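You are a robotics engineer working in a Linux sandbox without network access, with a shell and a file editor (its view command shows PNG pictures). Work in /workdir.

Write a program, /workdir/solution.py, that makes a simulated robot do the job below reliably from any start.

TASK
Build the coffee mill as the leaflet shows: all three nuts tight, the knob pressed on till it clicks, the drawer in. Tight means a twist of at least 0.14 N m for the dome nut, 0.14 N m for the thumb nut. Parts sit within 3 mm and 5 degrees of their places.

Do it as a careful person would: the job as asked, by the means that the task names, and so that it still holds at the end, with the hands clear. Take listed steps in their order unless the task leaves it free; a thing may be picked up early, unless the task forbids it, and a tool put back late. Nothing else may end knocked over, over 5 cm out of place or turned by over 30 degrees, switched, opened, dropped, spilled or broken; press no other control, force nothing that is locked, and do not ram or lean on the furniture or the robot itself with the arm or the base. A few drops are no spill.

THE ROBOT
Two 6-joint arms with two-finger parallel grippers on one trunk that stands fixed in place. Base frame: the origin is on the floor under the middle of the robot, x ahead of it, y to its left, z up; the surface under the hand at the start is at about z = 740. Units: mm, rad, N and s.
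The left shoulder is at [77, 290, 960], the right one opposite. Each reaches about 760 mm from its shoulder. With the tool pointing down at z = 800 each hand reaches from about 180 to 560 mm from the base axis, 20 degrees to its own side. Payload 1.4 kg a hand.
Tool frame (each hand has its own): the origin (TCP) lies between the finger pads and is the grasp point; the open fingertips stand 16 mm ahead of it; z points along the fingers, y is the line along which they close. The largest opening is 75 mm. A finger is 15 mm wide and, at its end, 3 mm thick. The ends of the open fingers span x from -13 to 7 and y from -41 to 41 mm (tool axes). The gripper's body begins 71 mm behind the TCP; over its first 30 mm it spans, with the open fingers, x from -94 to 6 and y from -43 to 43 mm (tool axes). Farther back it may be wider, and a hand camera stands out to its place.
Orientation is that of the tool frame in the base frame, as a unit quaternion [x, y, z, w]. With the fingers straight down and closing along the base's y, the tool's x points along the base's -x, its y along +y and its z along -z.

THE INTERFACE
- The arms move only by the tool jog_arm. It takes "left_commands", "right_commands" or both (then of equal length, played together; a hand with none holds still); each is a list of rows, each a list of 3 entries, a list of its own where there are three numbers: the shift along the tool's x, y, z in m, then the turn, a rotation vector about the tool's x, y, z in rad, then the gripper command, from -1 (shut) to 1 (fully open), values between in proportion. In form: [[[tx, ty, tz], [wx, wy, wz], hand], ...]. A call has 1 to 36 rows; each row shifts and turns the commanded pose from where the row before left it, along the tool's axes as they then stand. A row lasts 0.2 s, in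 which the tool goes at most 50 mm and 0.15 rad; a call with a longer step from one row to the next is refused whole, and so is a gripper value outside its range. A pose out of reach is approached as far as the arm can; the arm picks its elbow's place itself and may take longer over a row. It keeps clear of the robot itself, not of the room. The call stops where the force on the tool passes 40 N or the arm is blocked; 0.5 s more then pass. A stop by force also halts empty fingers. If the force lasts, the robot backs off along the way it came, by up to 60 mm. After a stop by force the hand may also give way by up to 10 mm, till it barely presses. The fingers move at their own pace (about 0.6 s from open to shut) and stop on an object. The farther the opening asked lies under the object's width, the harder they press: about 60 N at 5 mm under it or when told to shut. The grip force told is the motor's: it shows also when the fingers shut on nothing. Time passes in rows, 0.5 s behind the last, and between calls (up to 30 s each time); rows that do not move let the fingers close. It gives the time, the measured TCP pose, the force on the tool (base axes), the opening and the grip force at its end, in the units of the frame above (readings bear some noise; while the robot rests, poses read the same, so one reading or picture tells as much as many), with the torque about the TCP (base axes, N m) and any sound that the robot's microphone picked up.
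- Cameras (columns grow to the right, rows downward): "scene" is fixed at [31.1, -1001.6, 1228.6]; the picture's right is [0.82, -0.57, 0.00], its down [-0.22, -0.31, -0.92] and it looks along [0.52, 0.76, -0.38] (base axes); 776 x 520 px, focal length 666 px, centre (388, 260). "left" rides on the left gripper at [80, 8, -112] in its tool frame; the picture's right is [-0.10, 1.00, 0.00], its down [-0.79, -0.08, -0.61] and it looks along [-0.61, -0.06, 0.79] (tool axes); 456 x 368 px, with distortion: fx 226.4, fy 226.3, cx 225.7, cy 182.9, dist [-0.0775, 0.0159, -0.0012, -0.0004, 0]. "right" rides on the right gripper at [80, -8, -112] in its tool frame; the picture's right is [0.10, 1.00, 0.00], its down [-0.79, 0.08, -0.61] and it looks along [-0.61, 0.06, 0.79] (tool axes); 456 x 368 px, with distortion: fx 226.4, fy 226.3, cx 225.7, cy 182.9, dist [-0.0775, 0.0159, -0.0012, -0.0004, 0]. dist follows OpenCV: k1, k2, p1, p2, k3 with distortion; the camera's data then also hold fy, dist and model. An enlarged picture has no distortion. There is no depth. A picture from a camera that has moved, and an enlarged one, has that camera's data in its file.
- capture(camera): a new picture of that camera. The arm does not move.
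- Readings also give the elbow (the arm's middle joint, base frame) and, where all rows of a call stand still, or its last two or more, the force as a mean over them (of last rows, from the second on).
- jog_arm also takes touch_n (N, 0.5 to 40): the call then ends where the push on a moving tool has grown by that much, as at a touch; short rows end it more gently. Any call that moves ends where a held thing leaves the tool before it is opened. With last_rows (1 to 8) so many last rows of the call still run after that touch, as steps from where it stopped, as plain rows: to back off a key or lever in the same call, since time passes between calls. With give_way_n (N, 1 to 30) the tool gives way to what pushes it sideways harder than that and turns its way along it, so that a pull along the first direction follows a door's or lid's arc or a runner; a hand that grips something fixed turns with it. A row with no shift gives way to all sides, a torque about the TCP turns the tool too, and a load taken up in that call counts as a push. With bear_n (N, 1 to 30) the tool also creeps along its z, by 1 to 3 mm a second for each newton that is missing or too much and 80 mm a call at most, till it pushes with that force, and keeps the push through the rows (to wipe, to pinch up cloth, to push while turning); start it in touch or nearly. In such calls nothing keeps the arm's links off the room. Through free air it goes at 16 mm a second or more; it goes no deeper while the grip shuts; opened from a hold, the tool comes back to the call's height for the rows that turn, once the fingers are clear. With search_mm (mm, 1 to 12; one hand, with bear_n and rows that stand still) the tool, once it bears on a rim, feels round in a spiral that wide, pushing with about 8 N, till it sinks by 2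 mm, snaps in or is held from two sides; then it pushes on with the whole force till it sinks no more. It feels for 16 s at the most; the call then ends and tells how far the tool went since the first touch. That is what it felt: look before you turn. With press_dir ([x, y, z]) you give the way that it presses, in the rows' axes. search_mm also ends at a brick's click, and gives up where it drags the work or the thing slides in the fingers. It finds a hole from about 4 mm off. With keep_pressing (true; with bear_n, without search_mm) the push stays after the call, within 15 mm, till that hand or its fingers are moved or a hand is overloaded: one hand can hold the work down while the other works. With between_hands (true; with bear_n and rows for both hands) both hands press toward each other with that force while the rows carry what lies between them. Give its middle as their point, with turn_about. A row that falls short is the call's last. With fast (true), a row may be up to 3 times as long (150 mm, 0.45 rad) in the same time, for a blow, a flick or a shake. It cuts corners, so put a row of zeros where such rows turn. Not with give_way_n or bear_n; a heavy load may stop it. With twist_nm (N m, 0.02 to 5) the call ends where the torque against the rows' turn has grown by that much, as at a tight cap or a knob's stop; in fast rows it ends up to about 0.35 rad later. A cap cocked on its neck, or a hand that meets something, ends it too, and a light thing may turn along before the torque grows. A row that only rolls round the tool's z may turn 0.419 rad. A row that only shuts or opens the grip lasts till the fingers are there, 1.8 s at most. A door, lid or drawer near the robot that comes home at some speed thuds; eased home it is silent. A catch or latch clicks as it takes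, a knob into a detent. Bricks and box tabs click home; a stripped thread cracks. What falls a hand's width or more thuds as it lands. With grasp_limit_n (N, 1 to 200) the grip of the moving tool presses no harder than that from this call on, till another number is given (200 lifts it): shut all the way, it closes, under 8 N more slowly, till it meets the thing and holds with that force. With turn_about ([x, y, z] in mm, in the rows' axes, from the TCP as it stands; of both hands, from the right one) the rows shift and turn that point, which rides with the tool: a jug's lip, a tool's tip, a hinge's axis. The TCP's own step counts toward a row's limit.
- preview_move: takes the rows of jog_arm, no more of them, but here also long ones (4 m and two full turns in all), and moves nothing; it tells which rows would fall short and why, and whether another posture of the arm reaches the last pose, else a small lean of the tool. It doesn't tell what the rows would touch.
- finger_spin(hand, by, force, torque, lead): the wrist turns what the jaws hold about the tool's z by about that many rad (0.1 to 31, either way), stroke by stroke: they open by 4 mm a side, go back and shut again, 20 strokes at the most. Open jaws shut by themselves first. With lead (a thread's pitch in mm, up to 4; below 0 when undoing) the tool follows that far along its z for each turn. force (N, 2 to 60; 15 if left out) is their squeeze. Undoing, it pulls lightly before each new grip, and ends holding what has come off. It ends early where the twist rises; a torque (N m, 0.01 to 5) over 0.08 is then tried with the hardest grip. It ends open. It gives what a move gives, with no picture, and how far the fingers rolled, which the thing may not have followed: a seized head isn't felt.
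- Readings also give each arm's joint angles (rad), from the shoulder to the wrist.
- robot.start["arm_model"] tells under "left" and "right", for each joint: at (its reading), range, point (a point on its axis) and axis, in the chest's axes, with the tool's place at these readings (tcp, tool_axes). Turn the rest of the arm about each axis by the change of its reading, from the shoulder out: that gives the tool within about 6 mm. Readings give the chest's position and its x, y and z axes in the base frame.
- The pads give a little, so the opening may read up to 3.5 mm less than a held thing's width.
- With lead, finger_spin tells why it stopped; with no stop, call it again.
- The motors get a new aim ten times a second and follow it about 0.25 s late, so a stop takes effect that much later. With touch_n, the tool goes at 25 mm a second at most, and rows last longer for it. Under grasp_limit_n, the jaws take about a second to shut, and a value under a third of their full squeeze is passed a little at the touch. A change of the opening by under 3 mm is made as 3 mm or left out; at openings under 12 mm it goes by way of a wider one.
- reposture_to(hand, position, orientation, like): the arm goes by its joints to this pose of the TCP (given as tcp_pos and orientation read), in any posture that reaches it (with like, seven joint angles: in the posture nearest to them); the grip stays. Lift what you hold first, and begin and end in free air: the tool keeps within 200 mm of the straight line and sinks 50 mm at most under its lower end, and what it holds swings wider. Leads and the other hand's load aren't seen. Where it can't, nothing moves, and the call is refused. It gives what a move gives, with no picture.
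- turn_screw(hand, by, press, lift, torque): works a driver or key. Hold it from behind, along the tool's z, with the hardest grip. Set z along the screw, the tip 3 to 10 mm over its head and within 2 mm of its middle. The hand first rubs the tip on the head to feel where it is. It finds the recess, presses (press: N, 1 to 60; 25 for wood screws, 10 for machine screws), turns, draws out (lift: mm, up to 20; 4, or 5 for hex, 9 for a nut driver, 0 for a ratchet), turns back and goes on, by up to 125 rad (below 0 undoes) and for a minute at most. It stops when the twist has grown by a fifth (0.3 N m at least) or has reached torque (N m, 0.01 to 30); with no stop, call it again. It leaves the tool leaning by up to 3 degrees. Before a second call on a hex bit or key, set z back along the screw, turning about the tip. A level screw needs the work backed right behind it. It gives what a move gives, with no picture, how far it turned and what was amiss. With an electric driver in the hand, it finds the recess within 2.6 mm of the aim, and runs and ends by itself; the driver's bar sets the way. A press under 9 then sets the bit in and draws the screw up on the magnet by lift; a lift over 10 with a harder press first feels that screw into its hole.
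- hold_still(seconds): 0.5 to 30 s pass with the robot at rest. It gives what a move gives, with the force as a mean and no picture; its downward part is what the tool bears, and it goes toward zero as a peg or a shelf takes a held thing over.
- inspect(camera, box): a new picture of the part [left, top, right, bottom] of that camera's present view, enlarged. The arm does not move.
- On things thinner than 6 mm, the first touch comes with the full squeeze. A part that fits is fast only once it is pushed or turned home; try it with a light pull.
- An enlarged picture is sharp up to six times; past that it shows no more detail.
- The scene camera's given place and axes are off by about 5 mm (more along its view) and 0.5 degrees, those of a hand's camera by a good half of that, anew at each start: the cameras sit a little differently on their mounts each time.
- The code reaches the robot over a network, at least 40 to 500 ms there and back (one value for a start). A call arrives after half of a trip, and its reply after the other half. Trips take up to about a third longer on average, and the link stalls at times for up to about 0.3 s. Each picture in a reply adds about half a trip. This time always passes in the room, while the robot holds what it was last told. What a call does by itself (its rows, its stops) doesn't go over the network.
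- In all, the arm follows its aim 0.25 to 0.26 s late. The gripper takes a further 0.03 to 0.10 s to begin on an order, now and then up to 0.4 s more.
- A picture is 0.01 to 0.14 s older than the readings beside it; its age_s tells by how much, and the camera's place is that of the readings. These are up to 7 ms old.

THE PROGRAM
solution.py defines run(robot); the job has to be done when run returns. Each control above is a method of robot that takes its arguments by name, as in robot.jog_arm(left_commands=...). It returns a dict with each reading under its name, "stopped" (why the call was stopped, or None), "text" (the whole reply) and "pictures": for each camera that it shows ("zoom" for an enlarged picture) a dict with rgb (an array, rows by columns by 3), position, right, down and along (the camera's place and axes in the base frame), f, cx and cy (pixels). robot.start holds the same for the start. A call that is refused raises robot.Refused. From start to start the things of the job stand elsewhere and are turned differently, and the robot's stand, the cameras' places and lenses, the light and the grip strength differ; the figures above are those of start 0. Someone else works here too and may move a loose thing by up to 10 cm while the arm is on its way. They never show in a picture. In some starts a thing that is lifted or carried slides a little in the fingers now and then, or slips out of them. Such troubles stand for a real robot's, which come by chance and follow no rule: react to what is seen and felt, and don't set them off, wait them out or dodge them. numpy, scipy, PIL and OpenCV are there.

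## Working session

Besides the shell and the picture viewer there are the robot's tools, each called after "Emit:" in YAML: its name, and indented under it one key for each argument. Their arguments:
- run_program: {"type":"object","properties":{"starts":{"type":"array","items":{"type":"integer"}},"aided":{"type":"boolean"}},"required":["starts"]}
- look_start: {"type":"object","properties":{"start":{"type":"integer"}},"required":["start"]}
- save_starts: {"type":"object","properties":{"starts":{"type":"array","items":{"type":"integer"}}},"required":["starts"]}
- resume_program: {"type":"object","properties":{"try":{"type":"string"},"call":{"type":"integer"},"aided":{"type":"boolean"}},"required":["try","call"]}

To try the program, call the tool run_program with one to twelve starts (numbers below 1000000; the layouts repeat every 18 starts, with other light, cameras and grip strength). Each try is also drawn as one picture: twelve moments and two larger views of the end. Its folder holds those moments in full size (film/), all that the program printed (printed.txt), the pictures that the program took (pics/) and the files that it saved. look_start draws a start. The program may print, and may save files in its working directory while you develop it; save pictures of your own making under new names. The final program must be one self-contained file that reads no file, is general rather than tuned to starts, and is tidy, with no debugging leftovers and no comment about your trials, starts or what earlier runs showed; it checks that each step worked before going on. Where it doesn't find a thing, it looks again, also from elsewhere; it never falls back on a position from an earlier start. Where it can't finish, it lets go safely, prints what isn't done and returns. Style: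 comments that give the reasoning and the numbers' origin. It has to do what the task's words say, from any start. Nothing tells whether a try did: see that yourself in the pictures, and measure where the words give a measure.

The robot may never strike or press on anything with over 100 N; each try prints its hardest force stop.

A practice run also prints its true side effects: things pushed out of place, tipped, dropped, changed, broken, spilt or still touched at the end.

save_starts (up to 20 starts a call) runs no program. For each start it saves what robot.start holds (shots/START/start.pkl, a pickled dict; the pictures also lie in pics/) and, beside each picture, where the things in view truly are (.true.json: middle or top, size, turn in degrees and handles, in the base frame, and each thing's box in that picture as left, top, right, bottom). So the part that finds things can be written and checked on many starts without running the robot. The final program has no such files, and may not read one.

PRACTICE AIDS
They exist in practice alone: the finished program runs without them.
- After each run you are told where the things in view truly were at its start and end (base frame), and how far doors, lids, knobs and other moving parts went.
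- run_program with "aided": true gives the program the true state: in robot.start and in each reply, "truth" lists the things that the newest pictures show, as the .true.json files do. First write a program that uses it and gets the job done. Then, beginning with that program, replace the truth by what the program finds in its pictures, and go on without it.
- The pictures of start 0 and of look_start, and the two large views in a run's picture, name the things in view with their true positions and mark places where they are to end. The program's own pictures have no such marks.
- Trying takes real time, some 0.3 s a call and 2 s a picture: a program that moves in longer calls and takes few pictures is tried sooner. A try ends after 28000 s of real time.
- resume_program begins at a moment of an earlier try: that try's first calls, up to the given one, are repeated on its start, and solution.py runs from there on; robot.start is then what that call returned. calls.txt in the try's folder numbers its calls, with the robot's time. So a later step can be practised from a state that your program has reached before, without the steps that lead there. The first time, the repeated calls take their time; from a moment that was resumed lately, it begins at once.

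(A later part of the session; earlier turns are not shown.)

```bash
cd /workdir; cat src/60_hands.py
```

```text
# ---------------------------------------------------------------------------------------------
# Handling things
# ---------------------------------------------------------------------------------------------

PARK = np.array([-1.3, 0.1, 1.6, 1.4, 1.57, 0])     # an arm swung out to its side
# Postures from which a hand's camera covers its half of the table. Each joint takes well-spread
# angles in them, so that its error can be told from those of the others.
SURVEY = np.array([(-0.8, 0.05, 1.7, 1.45, 1.57, 0.2), (-0.6, 0.65, 1.1, 1.25, 1.45, 0.6),
                   (0, 0.75, 0.95, 1.25, 1.7, -0.5), (0.45, 0.7, 1.0, 1.25, 1.57, 0.2),
                   (0.9, 0.25, 1.6, 1.4, 1.4, 0.4), (0.3, 0.0, 1.75, 1.45, 1.7, -0.6),
                   (0, 0.3, 1.5, 1.35, 1.85, -1.65), (0, -0.15, 1.8, 1.3, 1.4, 0.05),
                   (0.1, 0.4, 1.4, 1.35, 1.57, 1.4)])
# Where a thing is, the pictures bear out 0.35 to 0.9 of its outline; elsewhere up to 0.15.
SEEN = 0.25
STANDING = np.diag([6, 6, 0, 0, 0, 0.08])[:, [0, 1, 5]]     # how a thing on the table may be off


class Hands:
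    """Both arms, with the eyes that guide them."""

    HOVER = 40 * EZ                 # over a grasp, where the hand stops to look
    SWEEP = 135.0                   # mm round the TCP that a turning hand needs, and some to spare
    ELBOW_ROOM = 50.0               # mm beside the box, for the hand to take a thing there

    def __init__(self, robot):
        self.robot = robot
        self.lane = None                # the box's way to where the mill is built
        self.surveys = 0
        self.stock = [Thing(name) for name in INVENTORY]
        self.left, self.right = self.arms = [Arm(robot, side) for side in ("left", "right")]
        self.eyes = Eyes(robot)
        self.bench = Bench(self.arms)

    def survey(self):
        """Pictures of the whole table, each time from other places. The first survey also maps
        the table, and calibrates by the map."""
        eyes, shots = self.eyes, []
        new = eyes.map.edges is None
        elsewhere = np.sin(2.4 * self.surveys) * np.array([0.2, 0, 0, 0, 0, 0.2])
        self.surveys += 1
        for arm in sorted(self.arms, key=lambda arm: -norm(arm.chain.base - eyes.scene.eye)):
            self.park(self.other(arm))
            arm.opening = Arm.OPEN
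            stations = [q for q in SURVEY + elsewhere
                        if min(self.bench.headroom(arm, [arm.true_pose(q)])) > 25]
            for q in stations:
                arm.bias = np.zeros(6)
                self.travel(arm, q)
                if new and arm not in eyes.mounted:
                    eyes.find_mount(arm)
                shots.append((arm, eyes.capture(arm) if new else eyes.look(arm), arm.q, arm.slack))
        # The arm nearer to the scene camera came last, and now gets out of its sight.
        self.travel(arm, min([PARK, *stations], key=lambda q: eyes.hidden_by(arm.body(q))))
        tiles = eyes.scene_tiles([TRUNK] + [arm.body(arm.q) for arm in self.arms])
        if new:
            eyes.calibrate(tiles, shots)
        return tiles + [view for _, view, _, _ in shots]

    def take_stock(self):
        """Find all that lies on the table. What is fitted stays on the box; the stand is fixed."""
        finder, box, doubtful = Finder(self.eyes.map, self.survey()), self.stock[0], {}
        before, fitted = box.T, [thing for thing in self.stock if thing.seat is not None]
        for thing in [box] + fitted + [thing for thing in self.stock[1:] if thing not in fitted]:
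            if thing in fitted:
                thing.T = box.T @ thing.seat
            elif thing.name != "stand" or thing.T is None:
                guesses = finder.find(thing)
                score, T = guesses[0] if guesses else (0, None)
                # True parts score 0.5 to 1.5, false ones up to 0.6.
                thing.T = T if score > 0.6 else None
                if score < 0.75 or thing.fallen:
                    doubtful[thing] = [T for _, T in guesses[:4]]
            if thing is box and fitted:     # the parts on it may hide which way it faces
                quarters = [before] if box.T is None else box.T @ turns(4)
                box.T = max(quarters, key=lambda T: T[:, 0] @ before[:, 0])
            if thing.T is not None:
                finder.explain(thing.shape, thing.T)
        self.bench.things = [thing for thing in self.stock if thing.T is not None]
        for thing, guesses in doubtful.items():
            if thing is not box:
                self.look_closer(thing, guesses)
                self.bench.things = [thing for thing in self.stock if thing.T is not None]
        self.note("stock", *[x for thing in self.stock for x in (thing.name, thing.T)])

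    def look_closer(self, thing, guesses):
        """Settle by pictures from nearby at which of the guesses a thing lies, if at any."""
        results = [(0.3, None)]
        for T in guesses:
            found, thing.T = thing.T, T
            idle = max(self.arms, key=lambda arm: norm(arm.chain.base - thing.middle))
            self.park(idle)
            possible = self.bench.room(thing.shape, T, [thing]) > -5
            arm = possible and self.watch(idle, thing.middle, [thing], near=True)
            if arm:
                size = thing.shape.radius + 8
                view = self.close_up(arm, self.eyes.look(arm), thing.middle + block(size, size, [0]))
                results.append(seek_thing(thing, [view], self.blockers(thing)))
                self.note("closer", thing, *results[-1], view)
            elif found is T:
                results.append((0.4, T))
            if results[-1][0] > 0.45:
                break
        thing.T = max(results, key=first)[1]

    def other(self, arm):
        return self.right if arm is self.left else self.left

    # Moving

    def travel(self, arm, q):
        """Through free air; slowly with a part, so that it doesn't roll far if it slips."""
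        for _ in range(2):
            wanted = 15 + 2 * arm.load      # the arm sags under a load
            stations = self.bench.route(arm, q, wanted) or self.bench.route(arm, q, wanted / 3)
            if stations is None:
                raise Trouble(f"the {arm.side} hand finds no free way")
            stopped = arm.follow(arm.sweep_to(stations, 0.35 if arm.held else 1), surely=True)
            self.carry(arm)
            if stopped != "out of reach":
                break
        if stopped:
            raise Trouble(f"the {arm.side} arm was stopped on its way ({stopped})")

    def go(self, arm, T):
        self.park(self.other(arm))
        arm.bias = np.zeros(6)
        self.travel(arm, arm.angles(T))

    def park(self, arm):
        """Swing an arm out of the way, unless its fingers are shut on something."""
        if abs(arm.q[0] - PARK[0]) > 0.1 and not (arm.opening == 0 and arm.width > 1):
            arm.bias = np.zeros(6)
            self.travel(arm, PARK)

    def slide(self, arm, T, speed=60, **options):
        stopped = arm.follow(arm.line_to(T, speed), **options)
        self.carry(arm)
        return stopped

    def rise(self, arm, height):
        """Straight up as far as the arm gets, and on from there with the shoulder alone."""
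        start = arm.T
        part = next((part for part in (1, 0.7, 0.4) if arm.reaches(shifted(start, part * height * EZ))), 0)
        if part:
            self.slide(arm, shifted(start, part * height * EZ), free=arm.held is None)
        if part < 1:
            rest = (1 - part) * height / arm.levers(arm.q, (0, 0, 0))[2, 1]
            arm.follow(arm.sweep_to([arm.q + np.eye(6)[1] * rest], 0.4))
            self.carry(arm)

    def carry(self, arm):
        """Keep a held thing's pose up to date, and notice by the jaws if it is gone."""
        thing = arm.held
        if thing:
            thing.T = arm.T @ arm.hold
            if arm.width < 0.3 * arm.gripped:
                arm.held, arm.load, thing.fallen = None, 0.0, True
                if thing.seat is None:
                    thing.T = thing.lay()
                raise Trouble(f"the {thing.name} has slipped out of the fingers")

    def grip(self, arm, opening, **options):
        arm.opening = opening
        arm.play([arm.command] * 3, False, **options)
        arm.gripped = arm.width

    # Seeing

    def close_up(self, arm, wide, points):
        return self.eyes.enlarged(arm.side, wide, points, 8)

    def blockers(self, thing, part_of=None):
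        """What may hide a thing."""
        return [(shape, T) for shape, T in self.bench.solids([thing, part_of], whole=False)
                if shape.distance(T, thing.middle) < 200]

    def refit(self, thing, views, freedom, reach, part_of=None, starts=None):
        """Correct a thing's pose by the views; gives the share of its outline that they bear out.

        Of several starts, the first is preferred a little."""
        blockers = self.blockers(thing, part_of)
        fits = [fit(thing.shape, start, views, freedom, reach, blockers) for start in starts or [thing.T]]
        T, borne = fits[np.argmax([borne - 0.02 * (k > 0) for k, (_, borne) in enumerate(fits)])]
        self.note("refit", thing, T, borne, views, blockers)
        if borne > SEEN:
            thing.T = T
        return borne

    def find_again(self, thing, views):
        """Seek a thing on the table within a few centimetres of where it should be."""
        borne, T = seek_thing(thing, views, self.blockers(thing))
        self.note("refit", thing, T, borne, views, self.blockers(thing))
        if borne < SEEN:
            thing.mistakes.append(thing.middle)
            self.miss(thing)
        thing.T = T

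    @staticmethod
    def miss(thing):
        if thing.seat is not None and not thing.home:
            thing.seat, thing.fallen = None, True
        raise Trouble(f"the {thing.name} is not where it should be")

    def watch(self, arm, point, but, near=False):
        """Bring the other hand's camera to where it sees the point across the first one's view,
        out of that hand's way unless it may come near. Gives the other arm, or None if it can't."""
        other = self.other(arm)
        other.opening = Arm.OPEN
        home = np.arctan2(*(other.chain.base - point)[1::-1])
        across = unit((apply(arm.T, arm.mount[:3, 3]) - point)[:2])
        probes = point + block(9, 9, (-6, 10))
        solids, options = self.bench.solids(but, other), []
        for swing, slope, distance in product(np.radians(range(-60, 61, 20)),
                                              np.radians((35, 45, 55) if near else (20, 30, 40)),
                                              (240, 300, 390) if near else (270, 330, 390, 450)):
            way = heading(home + swing)
            eye = point + distance * (way * np.cos(slope) + EZ * np.sin(slope))
            # So leaned, the camera looks straight at the point and has much table below it.
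            R = hand_axes(home + swing + np.pi, np.radians(53) - slope)
            tool = pose(eye - R @ other.mount[:3, 3], R)
            aside = norm((apply(tool, gripper(Arm.OPEN).knots) - point)[:, :2]).min()
            q = other.chain.solve(tool)
            # The working arm may still move by some centimetres.
            if (other.chain.margin(q) > 0.15 and (near or aside > self.SWEEP)
                    and self.bench.apart(other, q) > 200):
                hidden = np.any([shape.hides(T, probes, eye) for shape, T in solids], 0).mean()
                if hidden < 0.8:        # the farthest places show least, and are the last resort
                    options.append((2 * hidden + (way[:2] @ across) ** 2 + abs(swing) / 4 + slope / 2
                                    + distance / 600 + 3 * (distance > 400), tool))
        for _, tool in sorted(options, key=first):
            other.bias = np.zeros(6)
            if min(self.bench.headroom(other, [tool])) > 25 and other.reaches(tool):
                self.travel(other, other.angles(tool))
                return other
        self.note("no watcher", len(options))
        return None

    # Picking up and putting down

    def options(self, thing, places, approach, arms, grasps):
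        """Cost and place for each arm and grasp that works; one that has failed costs more."""
        return {(arm, grasp): (cost + grasp.cost / 2 + thing.tried.count((arm, grasp)) / 3, place)
                for arm in arms if grasps
                for grasp, (cost, place) in self.bench.holds(arm, thing, places, grasps, approach).items()}

    def picks(self, thing):
        places = thing.T @ turns(ALIKE.get(thing.name, 24))
        return (self.options(thing, places, self.HOVER, self.arms, GRASPS[thing.name])
                or self.options(thing, places, self.HOVER, self.arms, ROUGH.get(thing.name, [])))

    def serving(self, thing, offers, places, most=16):
        """The cheapest few of each arm's offered grasps, as far as they work at one of the places too."""
        found = {}
        for arm in self.arms:
            grasps = sorted((g for a, g in offers if a is arm), key=lambda g: offers[arm, g][0])
            found |= self.options(thing, places, self.HOVER, [arm], grasps[:most])
        return found

    @staticmethod
    def best(picks, drops):
        """The cheapest grasp that serves at both ends: cost, arm, grasp, and the two places."""
        return min(((picks[key][0] + drops[key][0], *key, picks[key][1], drops[key][1])
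                    for key in picks if key in drops), key=lambda way: way[0], default=None)

    def spots(self, thing):
        """Free places on the table for a thing, the handiest for the left arm first."""
        grid = self.eyes.map.coarse[::4, ::4].reshape(-1, 3)
        size = norm(apply(resting(thing.name), thing.shape.knots)[:, :2]).max()
        reach = norm((grid - self.left.chain.base)[:, :2])
        cost = np.abs(reach - 380) + 0.15 * norm(grid - thing.middle)
        rim = self.eyes.map.inside(grid) - 0.6 * size
        cost += np.where(rim < 25, np.inf, np.maximum(70 - rim, 0))
        for other in self.bench.things:
            if other is not thing:
                room = other.shape.distance(other.T, grid + [0, 0, 8]) - size
                cost += np.where(room < 10, np.inf, 2 * np.maximum(45 - room, 0))
        cost[beside(self.lane, grid) < size + 25] = np.inf
        cost[beside(self.lane[-1:], grid) < size + self.ELBOW_ROOM] = np.inf
        return grid[[k for k in np.argsort(cost) if cost[k] < np.inf]]

    def relay(self, thing, picks, drops):
        """A way to set a thing down where it can be taken in one of the grasps that drops needs."""
        alike = turns(ALIKE.get(thing.name, 24))
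        plain = is_round(thing.name, resting(thing.name))
        ways = []
        for count, spot in enumerate(self.spots(thing)[:400] if picks else []):
            for turn in turns(1 if plain else 12):
                places = pose(spot) @ turn @ resting(thing.name) @ alike
                there = self.best(picks, self.serving(thing, picks, places, 8))
                onward = there and self.best(self.serving(thing, drops, places, 8), drops)
                if onward and self.bench.room(thing.shape, places[0], [thing]) > 8:
                    ways.append((there[0] + onward[0], *there[1:]))
            if len(ways) >= (1 if count > 120 else 3 if plain else 8):
                break
        return min(ways, key=lambda way: way[0], default=None)

    def fetch(self, thing, goals, approach, arms, grasps=None):
        """Take a thing so that one of the arms can bring it to one of the goals; gives both."""
        grasps = grasps or GRASPS[thing.name]
        for _ in range(8):
            if thing.upset:
                self.turn_over(thing)
                continue
            drops = self.options(thing, goals, approach, arms, grasps)
            picks = self.picks(thing)
            way = self.best(picks, drops)
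            direct = way is not None
            # If no one move will do, it is at least laid where it offers a new and more upright grasp.
            way = way or self.relay(thing, picks, drops) or drops and self.relay(thing, picks, {
                (arm, grasp): (4 * (1 + (resting(thing.name) @ grasp.T)[2, 2]), None)
                for arm, grasp in product(self.arms, GRASPS[thing.name]) if (arm, grasp) not in picks})
            self.note("plan", thing, len(picks), len(drops), direct, way)
            if not way:
                raise Trouble(f"no grasp was found for the {thing.name}")
            _, arm, grasp, thing.T, goal = way
            if self.pick(arm, thing, grasp):
                if direct:
                    return arm, goal
                self.put_down(arm, goal)
        raise Trouble(f"the {thing.name} could not be picked up")

    def move_aside(self, thing):
        """Gives whether there was a way to do it."""
        if thing.upset:
            self.turn_over(thing)
            return True
        picks = self.picks(thing)
        way = self.relay(thing, picks, {(self.left, g): (g.cost, None) for g in GRASPS[thing.name]})
        self.note("plan", thing, len(picks), 0, False, way)
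        if way is not None:
            _, arm, grasp, thing.T, goal = way
            if self.pick(arm, thing, grasp):
                self.put_down(arm, goal)
        return way is not None

    def turn_over(self, thing):
        """Turn a fallen part as far towards upright as one grip allows; it tips the rest of the way."""
        name, (turn, point, width) = thing.name, thing.upset
        low = max(apply(resting(name, turn), point)[2] - 8, 1.5)
        grasps = [Grasp(name, point, low, way + 90 * bool(turn[0]), lean, width, 8, turn=turn)
                  for way in (0, 180) for lean in (-45, -35, -20, 0, 20, 35, 45, 55)]
        hand = gripper(round(width) + 3)
        grasps = [grasp for grasp in grasps if hand.gap(grasp.T, thing.shape, np.eye(4)) > 0]
        places = thing.T @ turns(24 if is_round(name, thing.T) else 1)
        picks = self.options(thing, places, self.HOVER, self.arms, grasps)
        spots = self.spots(thing)[:160:10]
        for part in (*np.arange(0, 0.65, 0.05), 1):         # at worst it is only laid down handier
            tilted = turns(12) @ resting(name, tuple(part * np.array(turn)))
            places = np.vstack([pose(spot + 2 * EZ) @ tilted for spot in spots])
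            way = self.best(picks, self.serving(thing, picks, places))
            if way:
                _, arm, grasp, thing.T, goal = way
                self.note("turning over", name, turn, part, arm.side, goal)
                if self.pick(arm, thing, grasp):
                    self.put_down(arm, goal)
                return
        raise Trouble(f"the {name} cannot be turned over")

    def take(self, arm, thing, grasp, hover=HOVER):
        """Close the fingers on a thing; gives whether they hold it as meant."""
        arm.opening, arm.grasp = grasp.opening, grasp
        planned = thing.T @ grasp.T
        thing.tried.append((arm, grasp))
        self.go(arm, shifted(planned, hover))
        self.find_again(thing, [self.close_up(arm, self.eyes.look(arm), apply(thing.T, thing.shape.knots))])
        tool = thing.T @ grasp.T
        if norm(change_between(planned, tool)[3:]) > 0.4:       # it lies otherwise than was thought
            return False
        self.slide(arm, shifted(tool, 14 * EZ))
        arm.settle(shifted(tool, 14 * EZ), 3)
        self.slide(arm, tool, 25)
        arm.settle(tool, 1.3, (0, 0, TIP))
        self.grip(arm, 0)
        self.note("shut", arm, tool)
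        rough = grasp in ROUGH.get(thing.name, [])
        excess = arm.width + 1.8 - grasp.width      # the pads give by about that much
        wider = 6.5 if rough or thing.name == "box" else 3
        if arm.width < 0.5 or not -max(wider, rough * grasp.width / 2) < excess < wider:
            self.grip(arm, grasp.opening)
            self.rise(arm, self.HOVER[2])
            return False
        thing.tried.pop()
        # The fingers have pushed it to their middle, and perhaps turned it.
        across, pads = arm.T[:3, 1], apply(arm.T, (0, 0, TIP - 3))
        thing.T = shifted(thing.T, across * (across @ (arm.T - tool)[:3, 3]))
        if thing.name == "spindle":
            askew = np.arcsin(across @ thing.T[:3, 2]) * np.sign(np.cross(across, thing.T[:3, 2])[2])
            thing.T = pose(pads, rot(EZ * askew)) @ shifted(thing.T, -pads)
        arm.held, arm.hold = thing, inv(arm.T) @ thing.T
        arm.load_point = apply(arm.hold, thing.shape.middle)
        return True

    def pick(self, arm, thing, grasp):
        """Take a thing and lift it; gives whether it was taken."""
        if not self.take(arm, thing, grasp):
            return False
        above, thing.seat, thing.home = shifted(arm.T, self.HOVER), None, False
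        arm.bear(WEIGHT.get(thing.name, 0.1))
        self.rise(arm, self.HOVER[2])
        self.note("lifted", arm, above)
        if arm.reaches(above):
            arm.settle(above, 7, turn=0.06, tries=3)
        self.lift_off(arm)
        return True

    def lift_off(self, arm):
        """Raise a held thing straight up, if it is on the mill."""
        thing, box = arm.held, self.stock[0]
        if beside(box.T[None], thing.middle[None]) < 25:
            top = max(apply(other.T, other.shape.knots)[:, 2].max() for other in self.bench.things
                      if other is box or other.seat is not None)
            for _ in range(4):
                rest = top + 5 - apply(thing.T, thing.shape.knots)[:, 2].min()
                if rest < 0:
                    return
                self.rise(arm, min(rest + 10, 60))
            raise Trouble(f"the {thing.name} does not come off the mill")

    def check_hold(self, arm, views):
        """The pads centre a thing, but it may slide and pivot between them, and roll onto a facet."""
        self.carry(arm)
        thing, axes, pads = arm.held, arm.T[:3, :3], apply(arm.T, (0, 0, 11))
        origin, axis = thing.T[:3, 3], thing.T[:3, 2]
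        freedom = np.hstack([np.vstack([axes * [2, 0.4, 2], np.zeros((3, 3))]),
                             lever(axes.T, pads, origin) * [0.01, 0.03, 0.01],
                             lever([axis], origin, origin) * 0.02])
        starts = [pose(pads + slid * EZ, rot(pivot * axes[:, 1])) @ shifted(thing.T, -pads)
                  for slid, pivot in ((0, 0), (-4, 0), (0, 0.1), (0, -0.1))]
        if thing.name == "hopper":
            starts += [thing.T @ pose(R=rot(EZ * roll)) for roll in np.linspace(-0.22, 0.22, 12)]
        if self.refit(thing, views, freedom, 3, starts=starts) < SEEN:
            raise Trouble(f"the {thing.name} is not seen between the fingers")
        self.refit(thing, views, freedom, 1.5)
        arm.hold = inv(arm.T) @ thing.T

    def put_down(self, arm, goal):
        thing = arm.held
        # However it has turned in the fingers, the hand keeps the heading that was planned for it.
        askew = rotvec((goal @ arm.grasp.T @ arm.hold @ inv(goal))[:3, :3])[2]
        middle = apply(goal, thing.shape.middle)
        goal = pose(middle, rot(EZ * askew)) @ shifted(goal, -middle)
        self.go(arm, shifted(goal @ inv(arm.hold), self.HOVER))
        self.eyes.look(arm)
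        tool = goal @ inv(arm.hold)
        self.slide(arm, shifted(tool, 8 * EZ), free=False)
        arm.settle(shifted(tool, 8 * EZ), 3)
        self.slide(arm, shifted(tool, -1 * EZ), 20, free=False)
        self.note("down", arm, tool)
        self.release(arm)
        thing.T = shifted(goal, (thing.T - goal)[:3, 3] * [1, 1, 0])
        self.rise(arm, self.HOVER[2])
        self.find_again(thing, [self.eyes.look(arm)])

    def release(self, arm):
        arm.bear(0)
        self.carry(arm)
        self.grip(arm, arm.grasp.opening)
        arm.held = None

    def lay_down(self, arm):
        """Put the held thing on the handiest free spot that its grasp allows."""
        thing = arm.held
        self.lift_off(arm)
        for spot in self.spots(thing)[:120]:
            places = [T for T in pose(spot) @ turns(12) @ resting(thing.name)
                      if self.bench.room(thing.shape, T, [thing]) > 8]
            drops = self.options(thing, np.reshape(places, (-1, 4, 4)), self.HOVER, [arm], [arm.grasp])
            if drops:
                return self.put_down(arm, drops[arm, arm.grasp][1])
        raise Trouble(f"there is no room to lay the {thing.name} down")

    def let_go(self, arm):
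        """Empty a hand and draw it back. What is fitted stays, and the rest goes onto the table."""
        thing = arm.held
        if thing and thing.seat is None and thing.name != "box":
            where = inv(self.stock[0].T) @ thing.T
            # Drawn off the spindle, a part would take it along; let go of, it often slides home.
            if (thing.name not in THREADED or norm(where[:2, 3]) > 8
                    or where[2, 3] > SPINDLE_TOP - 8 - THREADED[thing.name]):
                return self.lay_down(arm)
            thing.seat = where
        arm.held, arm.load, arm.opening = None, 0.0, max(arm.opening, min(arm.width + 14, Arm.OPEN))
        arm.play([arm.q] * 4, False)
        if min(self.bench.headroom(arm, [arm.T])) < 20:
            if arm.T[2, 2] > -0.65:     # a hand that reaches in from the side goes back the same way
                self.slide(arm, shifted(arm.T, -45 * arm.T[:3, 2]))
            self.rise(arm, 45)
```

```bash
cd /workdir; sed -n 200,423p src/30_arm.py; grep -n "def refit" -A32 src/55_find.py; cat dev/b.sh
```

```text
    def true_pose(self, q):
        return nudged(self.chain.forward(q), self.drift.error(q, self.slack) + self.bias)

    def angles(self, T, margin=0.02):
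        """The joint readings at which the tool truly stands at T."""
        q = self.chain.solve(T)
        if np.isnan(q).any():
            q = self.chain.solve(shifted(T, 15 * unit(self.chain.pivots[1] - T[:3, 3])))
        for _ in range(3):
            if np.isnan(q).any():
                break
            q = q + np.linalg.solve(self.chain.jacobian(q), change_between(self.true_pose(q), T))
        if self.chain.margin(q) < margin:
            raise Trouble(f"a pose is out of the {self.side} arm's reach")
        return q

    def reaches(self, T):
        """Whether the tool truly gets to T, with something to spare for a correction."""
        try:
            self.angles(T, 0.06)
        except Trouble:
            return False
        return True

    def body(self, q):
        """The links and the hand, roughly."""
        T, _, pivots = self.chain.frames(q)
        links = [np.vstack(pivots[k:k + 2, None] + block(52, 52, 52)) for k in (1, 2, 3)]
        hand = [apply(T, corners) for corners in gripper(self.OPEN, True).solids]
        return Shape(*[("black", corners) for corners in links + hand])

    def bones(self, q):
        """Points along the middle of the upper arm, the forearm, the wrist and the hand (4 x 8)."""
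        T, _, pivots = self.chain.frames(q)
        joints = np.array([*pivots[1:4], apply(T, self.chain.wrist), T[:3, 3]])
        return np.linspace(joints[:-1], joints[1:], 8, axis=1)

    def levers(self, q, point):
        """How a point of the tool, given in its frame, moves with each joint (3 x 6)."""
        T, axes, pivots = self.chain.frames(q)
        return lever(axes, pivots, apply(T, point))[:3]

    def lift_at(self, q):
        return self.load * self.levers(q, self.load_point)[2] / self.STIFFNESS

    def lost_track(self):
        """After a stop the command is only known to be nearby."""
        self.command, self.lift = self.q.copy(), np.zeros(6)
        self.doubt[:, 0, 0] = (1.5 * self.BAND) ** 2
        self.doubt[:, 0, 1] = self.doubt[:, 1, 0] = 0

    def rows(self, commands, pace):
        """Rows through the joint commands, split where a step would be over the limits."""
        q = self.command + self.lift
        rows, at = [], self.chain.forward(q)
        grip = float(np.clip(2 * self.opening / self.OPEN - 1, -1, 1))
        for goal in commands:
            whole = inv(at) @ self.chain.forward(goal)
            count = int(max(norm(whole[:3, 3]) / 45, norm(rotvec(whole[:3, :3])) / 0.135) / pace) + 1
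            for part in np.linspace(q, goal, count + 1)[1:]:
                to = self.chain.forward(part)
                step = inv(at) @ to
                rows.append([(step[:3, 3] / 1000).tolist(), rotvec(step[:3, :3]).tolist(), grip])
                at = to
            q = goal
        return rows

    def play(self, commands, free=True, surely=False, **options):
        """Command the joints through a list of angles; gives why the robot stopped, or None.

        With free, the arm should touch nothing, so its lag tells of the command and the band.
        With surely, it is so far from all things that even an unlikely lag is believed."""
        lifts = np.array([self.lift_at(q) for q in commands])
        commands = np.clip(commands + lifts, self.chain.low + 0.002, self.chain.high - 0.002) - lifts
        rows, start = self.rows(commands + lifts, 3 if options.get("fast") else 1), self.q
        for first in range(0, len(rows), 36):
            self.read(self.robot.jog_arm(**{f"{self.side}_commands": rows[first:first + 36]},
                                         **options))
            if self.reply["stopped"]:
                break
        expected, way = start, np.zeros(6)
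        for command in commands:
            step = np.clip(expected, command - self.band, command + self.band) - expected
            expected, way = expected + step, np.where(step != 0, np.sign(step), way)
        moved = self.q - start
        far = np.abs(commands - start).max(0) > 2.5 * self.band + 0.01
        self.slack = np.where(far, way, np.clip(self.slack + moved / 0.0015, -1, 1))
        self.lift = lifts[-1]
        if self.reply["stopped"] or "out of reach" in self.reply["text"]:
            self.lost_track()
            return self.reply["stopped"] or "out of reach"
        self.doubt[:, 0, 0] += (0.002 * np.abs(commands[-1] - self.command).max()) ** 2 + 0.0004 ** 2
        self.command = commands[-1].copy()
        if free:
            self.learn_lag(commands, expected, way, moved, surely)
        return None

    def learn_lag(self, commands, expected, way, moved, surely):
        """A Kalman filter for each joint on its command and its band."""
        for j in range(6):
            sign = way[j] or (np.sign(moved[j]) if abs(moved[j]) > 0.003 else 0)
            if not sign:
                continue
            if not way[j]:          # it slipped although its command seemed inside the band
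                expected[j] = sign * ((sign * commands[:, j]).max() - self.band[j])
            h, P, surprise = np.array([1.0, -sign]), self.doubt[j], self.q[j] - expected[j]
            if surprise ** 2 > 4 ** 2 * (h @ P @ h + self.SCATTER[j] ** 2):
                if not surely:
                    continue
                P = P + np.diag([surprise ** 2, 0])
            gain = P @ h / (h @ P @ h + self.SCATTER[j] ** 2)
            correction = gain * surprise
            self.command[j] += correction[0]
            self.band[j] = np.clip(self.band[j] + correction[1], *self.BAND[j] * np.array([0.5, 1.6]))
            self.doubt[j] = P - np.outer(gain, h @ P) + np.diag([0, (self.BAND[j] / 80) ** 2])

    def bear(self, load):
        """Take up a weight, or below 0 press down, by degrees: at once it would count as blocked."""
        for self.load in np.linspace(self.load, load, int(abs(load - self.load) / 3) + 2)[1:]:
            stopped = self.play([self.command], False)
        return stopped

    def push(self, force):
        """Press down with a force and let up again, all in one call; gives whether it clicked."""
        extra = -force * self.levers(self.q, self.load_point)[2] / self.STIFFNESS
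        self.play([self.command + part * extra for part in
                   (0.2, 0.4, 0.6, 0.75, 0.9, 1, 1, 1, 1, 0.75, 0.5, 0.25, 0)], False)
        return any(sound in self.reply["text"] for sound in ("click", "snap"))

    def led(self, path):
        """The commands that drag the joints along a path."""
        path = np.array(path)
        ahead = path[np.minimum(np.arange(len(path)) + 1, len(path) - 1)]
        behind = np.vstack([self.q, self.q, path])[:len(path)]
        return path + self.band * np.clip((ahead - behind) / 0.002, -1, 1)

    def follow(self, path, **options):
        """Go along a path of joint angles, one a row, then ease the joints so they don't creep."""
        commands = self.led(path)
        rest = path[-1] + 0.2 * (commands[-1] - path[-1])
        return self.play([*commands, commands[-1], commands[-1], rest], **options)

    def line_to(self, T, speed):
        """Joint angles along a straight line to T, at a speed in mm/s."""
        start = self.T
        change = change_between(start, T)
        count = int(max(norm(change[:3]), 200 * norm(change[3:])) / (0.2 * speed)) + 1
        return [self.angles(nudged(start, change * (i + 1) / count), 0.0) for i in range(count)]

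    def arc_to(self, start, centre, angle, step, lead=0.0):
        """Joint angles for turning from the pose start about a vertical axis, as on a thread."""
        parts = gently(int(abs(angle) / step) + 3)
        return [self.angles(pose(centre + EZ * lead * angle * part / (2 * np.pi), rot(EZ * angle * part))
                            @ shifted(start, -centre), 0.0) for part in parts]

    def sweep_to(self, stations, pace=1.0):
        """Joint angles through the stations, gently started and ended."""
        stations = np.array([self.q, *stations])
        fine = np.vstack([self.q] + [np.linspace(a, b, 9)[1:]
                                     for a, b in zip(stations, stations[1:])])
        poses = self.chain.forward(fine)
        changes = np.array([change_between(a, b) for a, b in zip(poses, poses[1:])])
        # In rows, at a little under the 50 mm and 0.15 rad that a row may take.
        cost = np.r_[0, np.cumsum(np.maximum(norm(changes[:, :3]) / 42,
                                             norm(changes[:, 3:]) / 0.125) + 1e-6)] / pace
        at = gently(int(cost[-1]) + 3) * cost[-1]
        return np.transpose([np.interp(at, cost, column) for column in fine.T])

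    def nudge(self, steps):
        """Move joints by a few mrad. Pulled steadily, a joint breaks loose with a jump of about
        10 mrad; a short pulse past its breakaway lag moves it less."""
        way = np.sign(steps) * (np.abs(steps) > 0.0008)
        index, start = (np.arange(6), (way > 0).astype(int)), self.q
        peak = start + way * (self.breakaway[index] + self.PULSE * np.abs(steps))
        self.play([np.where(way, peak, self.command), np.where(way, start + steps, self.command)], False)
        short = way * (steps - (self.q - start))
        stuck = short > 0.7 * np.abs(steps)
        self.breakaway[index] += np.where(stuck, 0.003, np.clip(0.6 * self.PULSE * short, -0.005, 0.003))
        self.breakaway = np.clip(self.breakaway, 0.3 * self.BAND[:, None], 2.5 * self.BAND[:, None])

    def steps_to(self, point, target):
        """The steps of shoulder and wrist that take a point of the tool to a target nearby."""
        steps, joints = np.zeros(6), [1, 3, 4]
        steps[joints] = np.linalg.solve(self.levers(self.q, point)[:, joints],
                                        target - apply(self.T, point))
        return steps

    def inch(self, T, point, turn):
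        """One nudge towards T: with all joints if the tool is askew by about turn, else with three."""
        askew = norm(change_between(self.T, T)[3:]) > 0.85 * turn
        self.nudge(self.angles(T) - self.q if askew else self.steps_to(point, apply(T, point)))

    def settle(self, T, within=1.2, point=(0, 0, 0), turn=0.018, tries=8):
        """Bring the tool to T, until the given point of it is within so many mm."""
        for _ in range(tries):
            miss = norm(apply(T, point) - apply(self.T, point))
            if miss < within and norm(change_between(self.T, T)[3:]) < turn:
                return True
            if miss > 6:
                self.follow([self.angles(T)], free=False)
                if norm(apply(T, point) - apply(self.T, point)) > 12:       # something is in the way
                    break
            else:
                self.inch(T, point, turn)
        return False

    def creep(self, T, point, turn=0.025, way=-EZ):
        """Bring the tool to T in small steps that keep the given point of it in line with the way."""
        least, stuck = np.inf, 0
        for _ in range(40):
            miss = apply(T, point) - apply(self.T, point)
            left = miss @ way
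            if left < 0.5:
                return True
            if left < least - 0.3:
                least, stuck, breakaway = left, 0, self.breakaway.copy()
            if stuck == 5:
                break
            step = np.interp(norm(miss - left * way), [0.4, 1.2], [2.0, 0.7]) + 0.4 * stuck
            self.inch(shifted(T, -max(left - step, 0) * way), point, turn)
            stuck += 1
        self.breakaway = breakaway          # it wasn't friction that held the joints
        return False
cd /workdir; python dev/build.py dev/rec.py dev/session.py dev/common.py dev/$1.py && python -m pyflakes solution.py 2>/dev/null | head; python -c "import solution"
```

```bash
cd /workdir; ls runs | tail -30; for d in runs/048*; do echo "== $d"; awk '/done with the dome nut/{f=1} /done with the knob/{f=0} f' $d/printed.txt | grep -E "^ *[0-9.]+ +(inside|stuck|before|seat|pressed|left|push|trouble)|inside|stuck|trouble" | cut -c1-170 | head -14; done
```

```text
047_start83
047_start84
047_start85
047_start86
047_start88
047_start89
048_start100
048_start101
048_start103
048_start104
048_start105
048_start106
048_start90
048_start91
048_start93
048_start94
048_start95
048_start96
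049_start102
049_start107
049_start108
049_start109
049_start110
049_start113
049_start118
049_start119
049_start122
049_start97
049_start98
049_start99
== runs/048_start100
== runs/048_start101
== runs/048_start103
== runs/048_start104
== runs/048_start105
== runs/048_start106
== runs/048_start90
== runs/048_start91
== runs/048_start93
== runs/048_start94
== runs/048_start95
== runs/048_start96
```

```bash
cd /workdir; ls runs/048_start100; head -c 1500 runs/048_start100/printed.txt; echo; grep -n -i "knob" runs/048_start100/printed.txt | cut -c1-200 | tail -30; cat dev/e8.py; cat dev/common.py | head -80
```

```text
calls.txt
ck_0173_box.pkl
ck_0223_spindle.pkl
ck_0261_ring_burr.pkl
ck_0391_hopper.pkl
ck_0541_first_thumb_nut.pkl
ck_0671_second_thumb_nut.pkl
ck_0726_lid.pkl
ck_0852_sleeve.pkl
ck_0899_setting_ring.pkl
ck_0991_crank.pkl
ck_1197_dome_nut.pkl
ck_1300_knob.pkl
ck_1385_drawer.pkl
ck_1461_closing_of_the_drawer.pkl
film
film.png
log.pkl
out.txt
pics
printed.txt
snaps
solution.py
start.pkl
Trying again: the sleeve is not where it should be.
Trying again: the drawer is not shut.

LAST = None
MINUTES = 122
def _note(self, kind, *a):
    t = f'[{self.robot.n} {self.robot.t:.0f}s]'
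    if kind == 'refit':
        th, T, borne, views, bl = a; dbg(t, 'refit', th.name, round(borne, 2), diff(th.T, T), 'at', show(T), 'snap', _SN[0] + 1)
        for v in views: snap(v, [(th.shape, T)], th.name, blockers=bl)
    elif kind == 'closer':
        th, sc, T, v = a; dbg(t, 'closer', th.name, round(sc, 2), show(T), 'snap', _SN[0] + 1); snap(v, [(th.shape, T)], 'closer ' + th.name)
    elif kind == 'trouble':
        import traceback; e = _sys.exc_info(); tb = traceback.extract_tb(e[2])
        dbg(t, '!! TROUBLE', e[1], '@', '>'.join(f.name for f in tb[1:]), '|', *[extra(x.reply)[:150] for x in self.arms[:1]])
    elif kind == 'turning over': dbg(t, '== turning over', *a[:4], show(a[4]))
    elif kind == 'stock':
        tr = [x for e in self.robot.log[-60:] for x in truth_things(e[3].get('truth') or [])]; out = []
        for n, T in zip(a[::2], a[1::2]):
            o = [norm(x.middle - apply(T, SHAPES[n].middle)) for x in tr if x.name == n] if T is not None else None
            out.append(f'{n} MISSING' if T is None else f'{n} off {min(o):.0f}' if o and min(o) > 10 else '')
        dbg(t, 'stock', *filter(None, out))
    elif kind == 'plan':
        th, np_, nd, direct, way = a
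        dbg(t, 'plan', th.name, np_, nd, 'direct' if direct else 'relay', way and (round(way[0], 2), way[1].side, (GRASPS[th.name] + ROUGH.get(th.name, [])).index(way[2]), show(way[3]), '->', show(way[4])), 'cpu', round(_time.process_time()))
    elif a and isinstance(a[0], Arm): dbg(t, kind, a[0].side, diff(a[1], a[0].T), 'F', np.array(a[0].reply[a[0].side + '_wrist_force']), 'w', a[0].width, extra(a[0].reply)[:200], *a[2:])
    else: dbg(t, kind, *[show(x) if np.shape(x) == (4, 4) else x for x in a])
Hands.note = _note
def run(robot):
    import traceback
    robot = Recorder(robot); got = resumed(robot)
    try:
        job, label = got or (Job(robot), None)
        steps = job.steps(); names = [None] + [n for n, _ in steps]
        skip = False
        try:
            for n, f in steps[names.index(label):]:
                if skip and 'drawer' not in n: continue
                if not job.attempt(n, f):
                    dbg('!! GAVE UP', n); skip = 'thumb' not in n
                    if n in ('box', 'drawer'): break
                    try: job.start_afresh()
                    except Trouble: break
                else: checkpoint(job, n)
                _trim()
                if n == LAST: break
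        except Cap: dbg('!! CAP')
        robot.cap = 1e18
        job.retire(); dbg('== end', robot.t)
    except Exception: dbg('!! CRASH', traceback.format_exc())
    finally:
        pickle.dump(robot.log, open('log.pkl', 'wb')); pickle.dump(robot.start, open('start.pkl', 'wb'))
```

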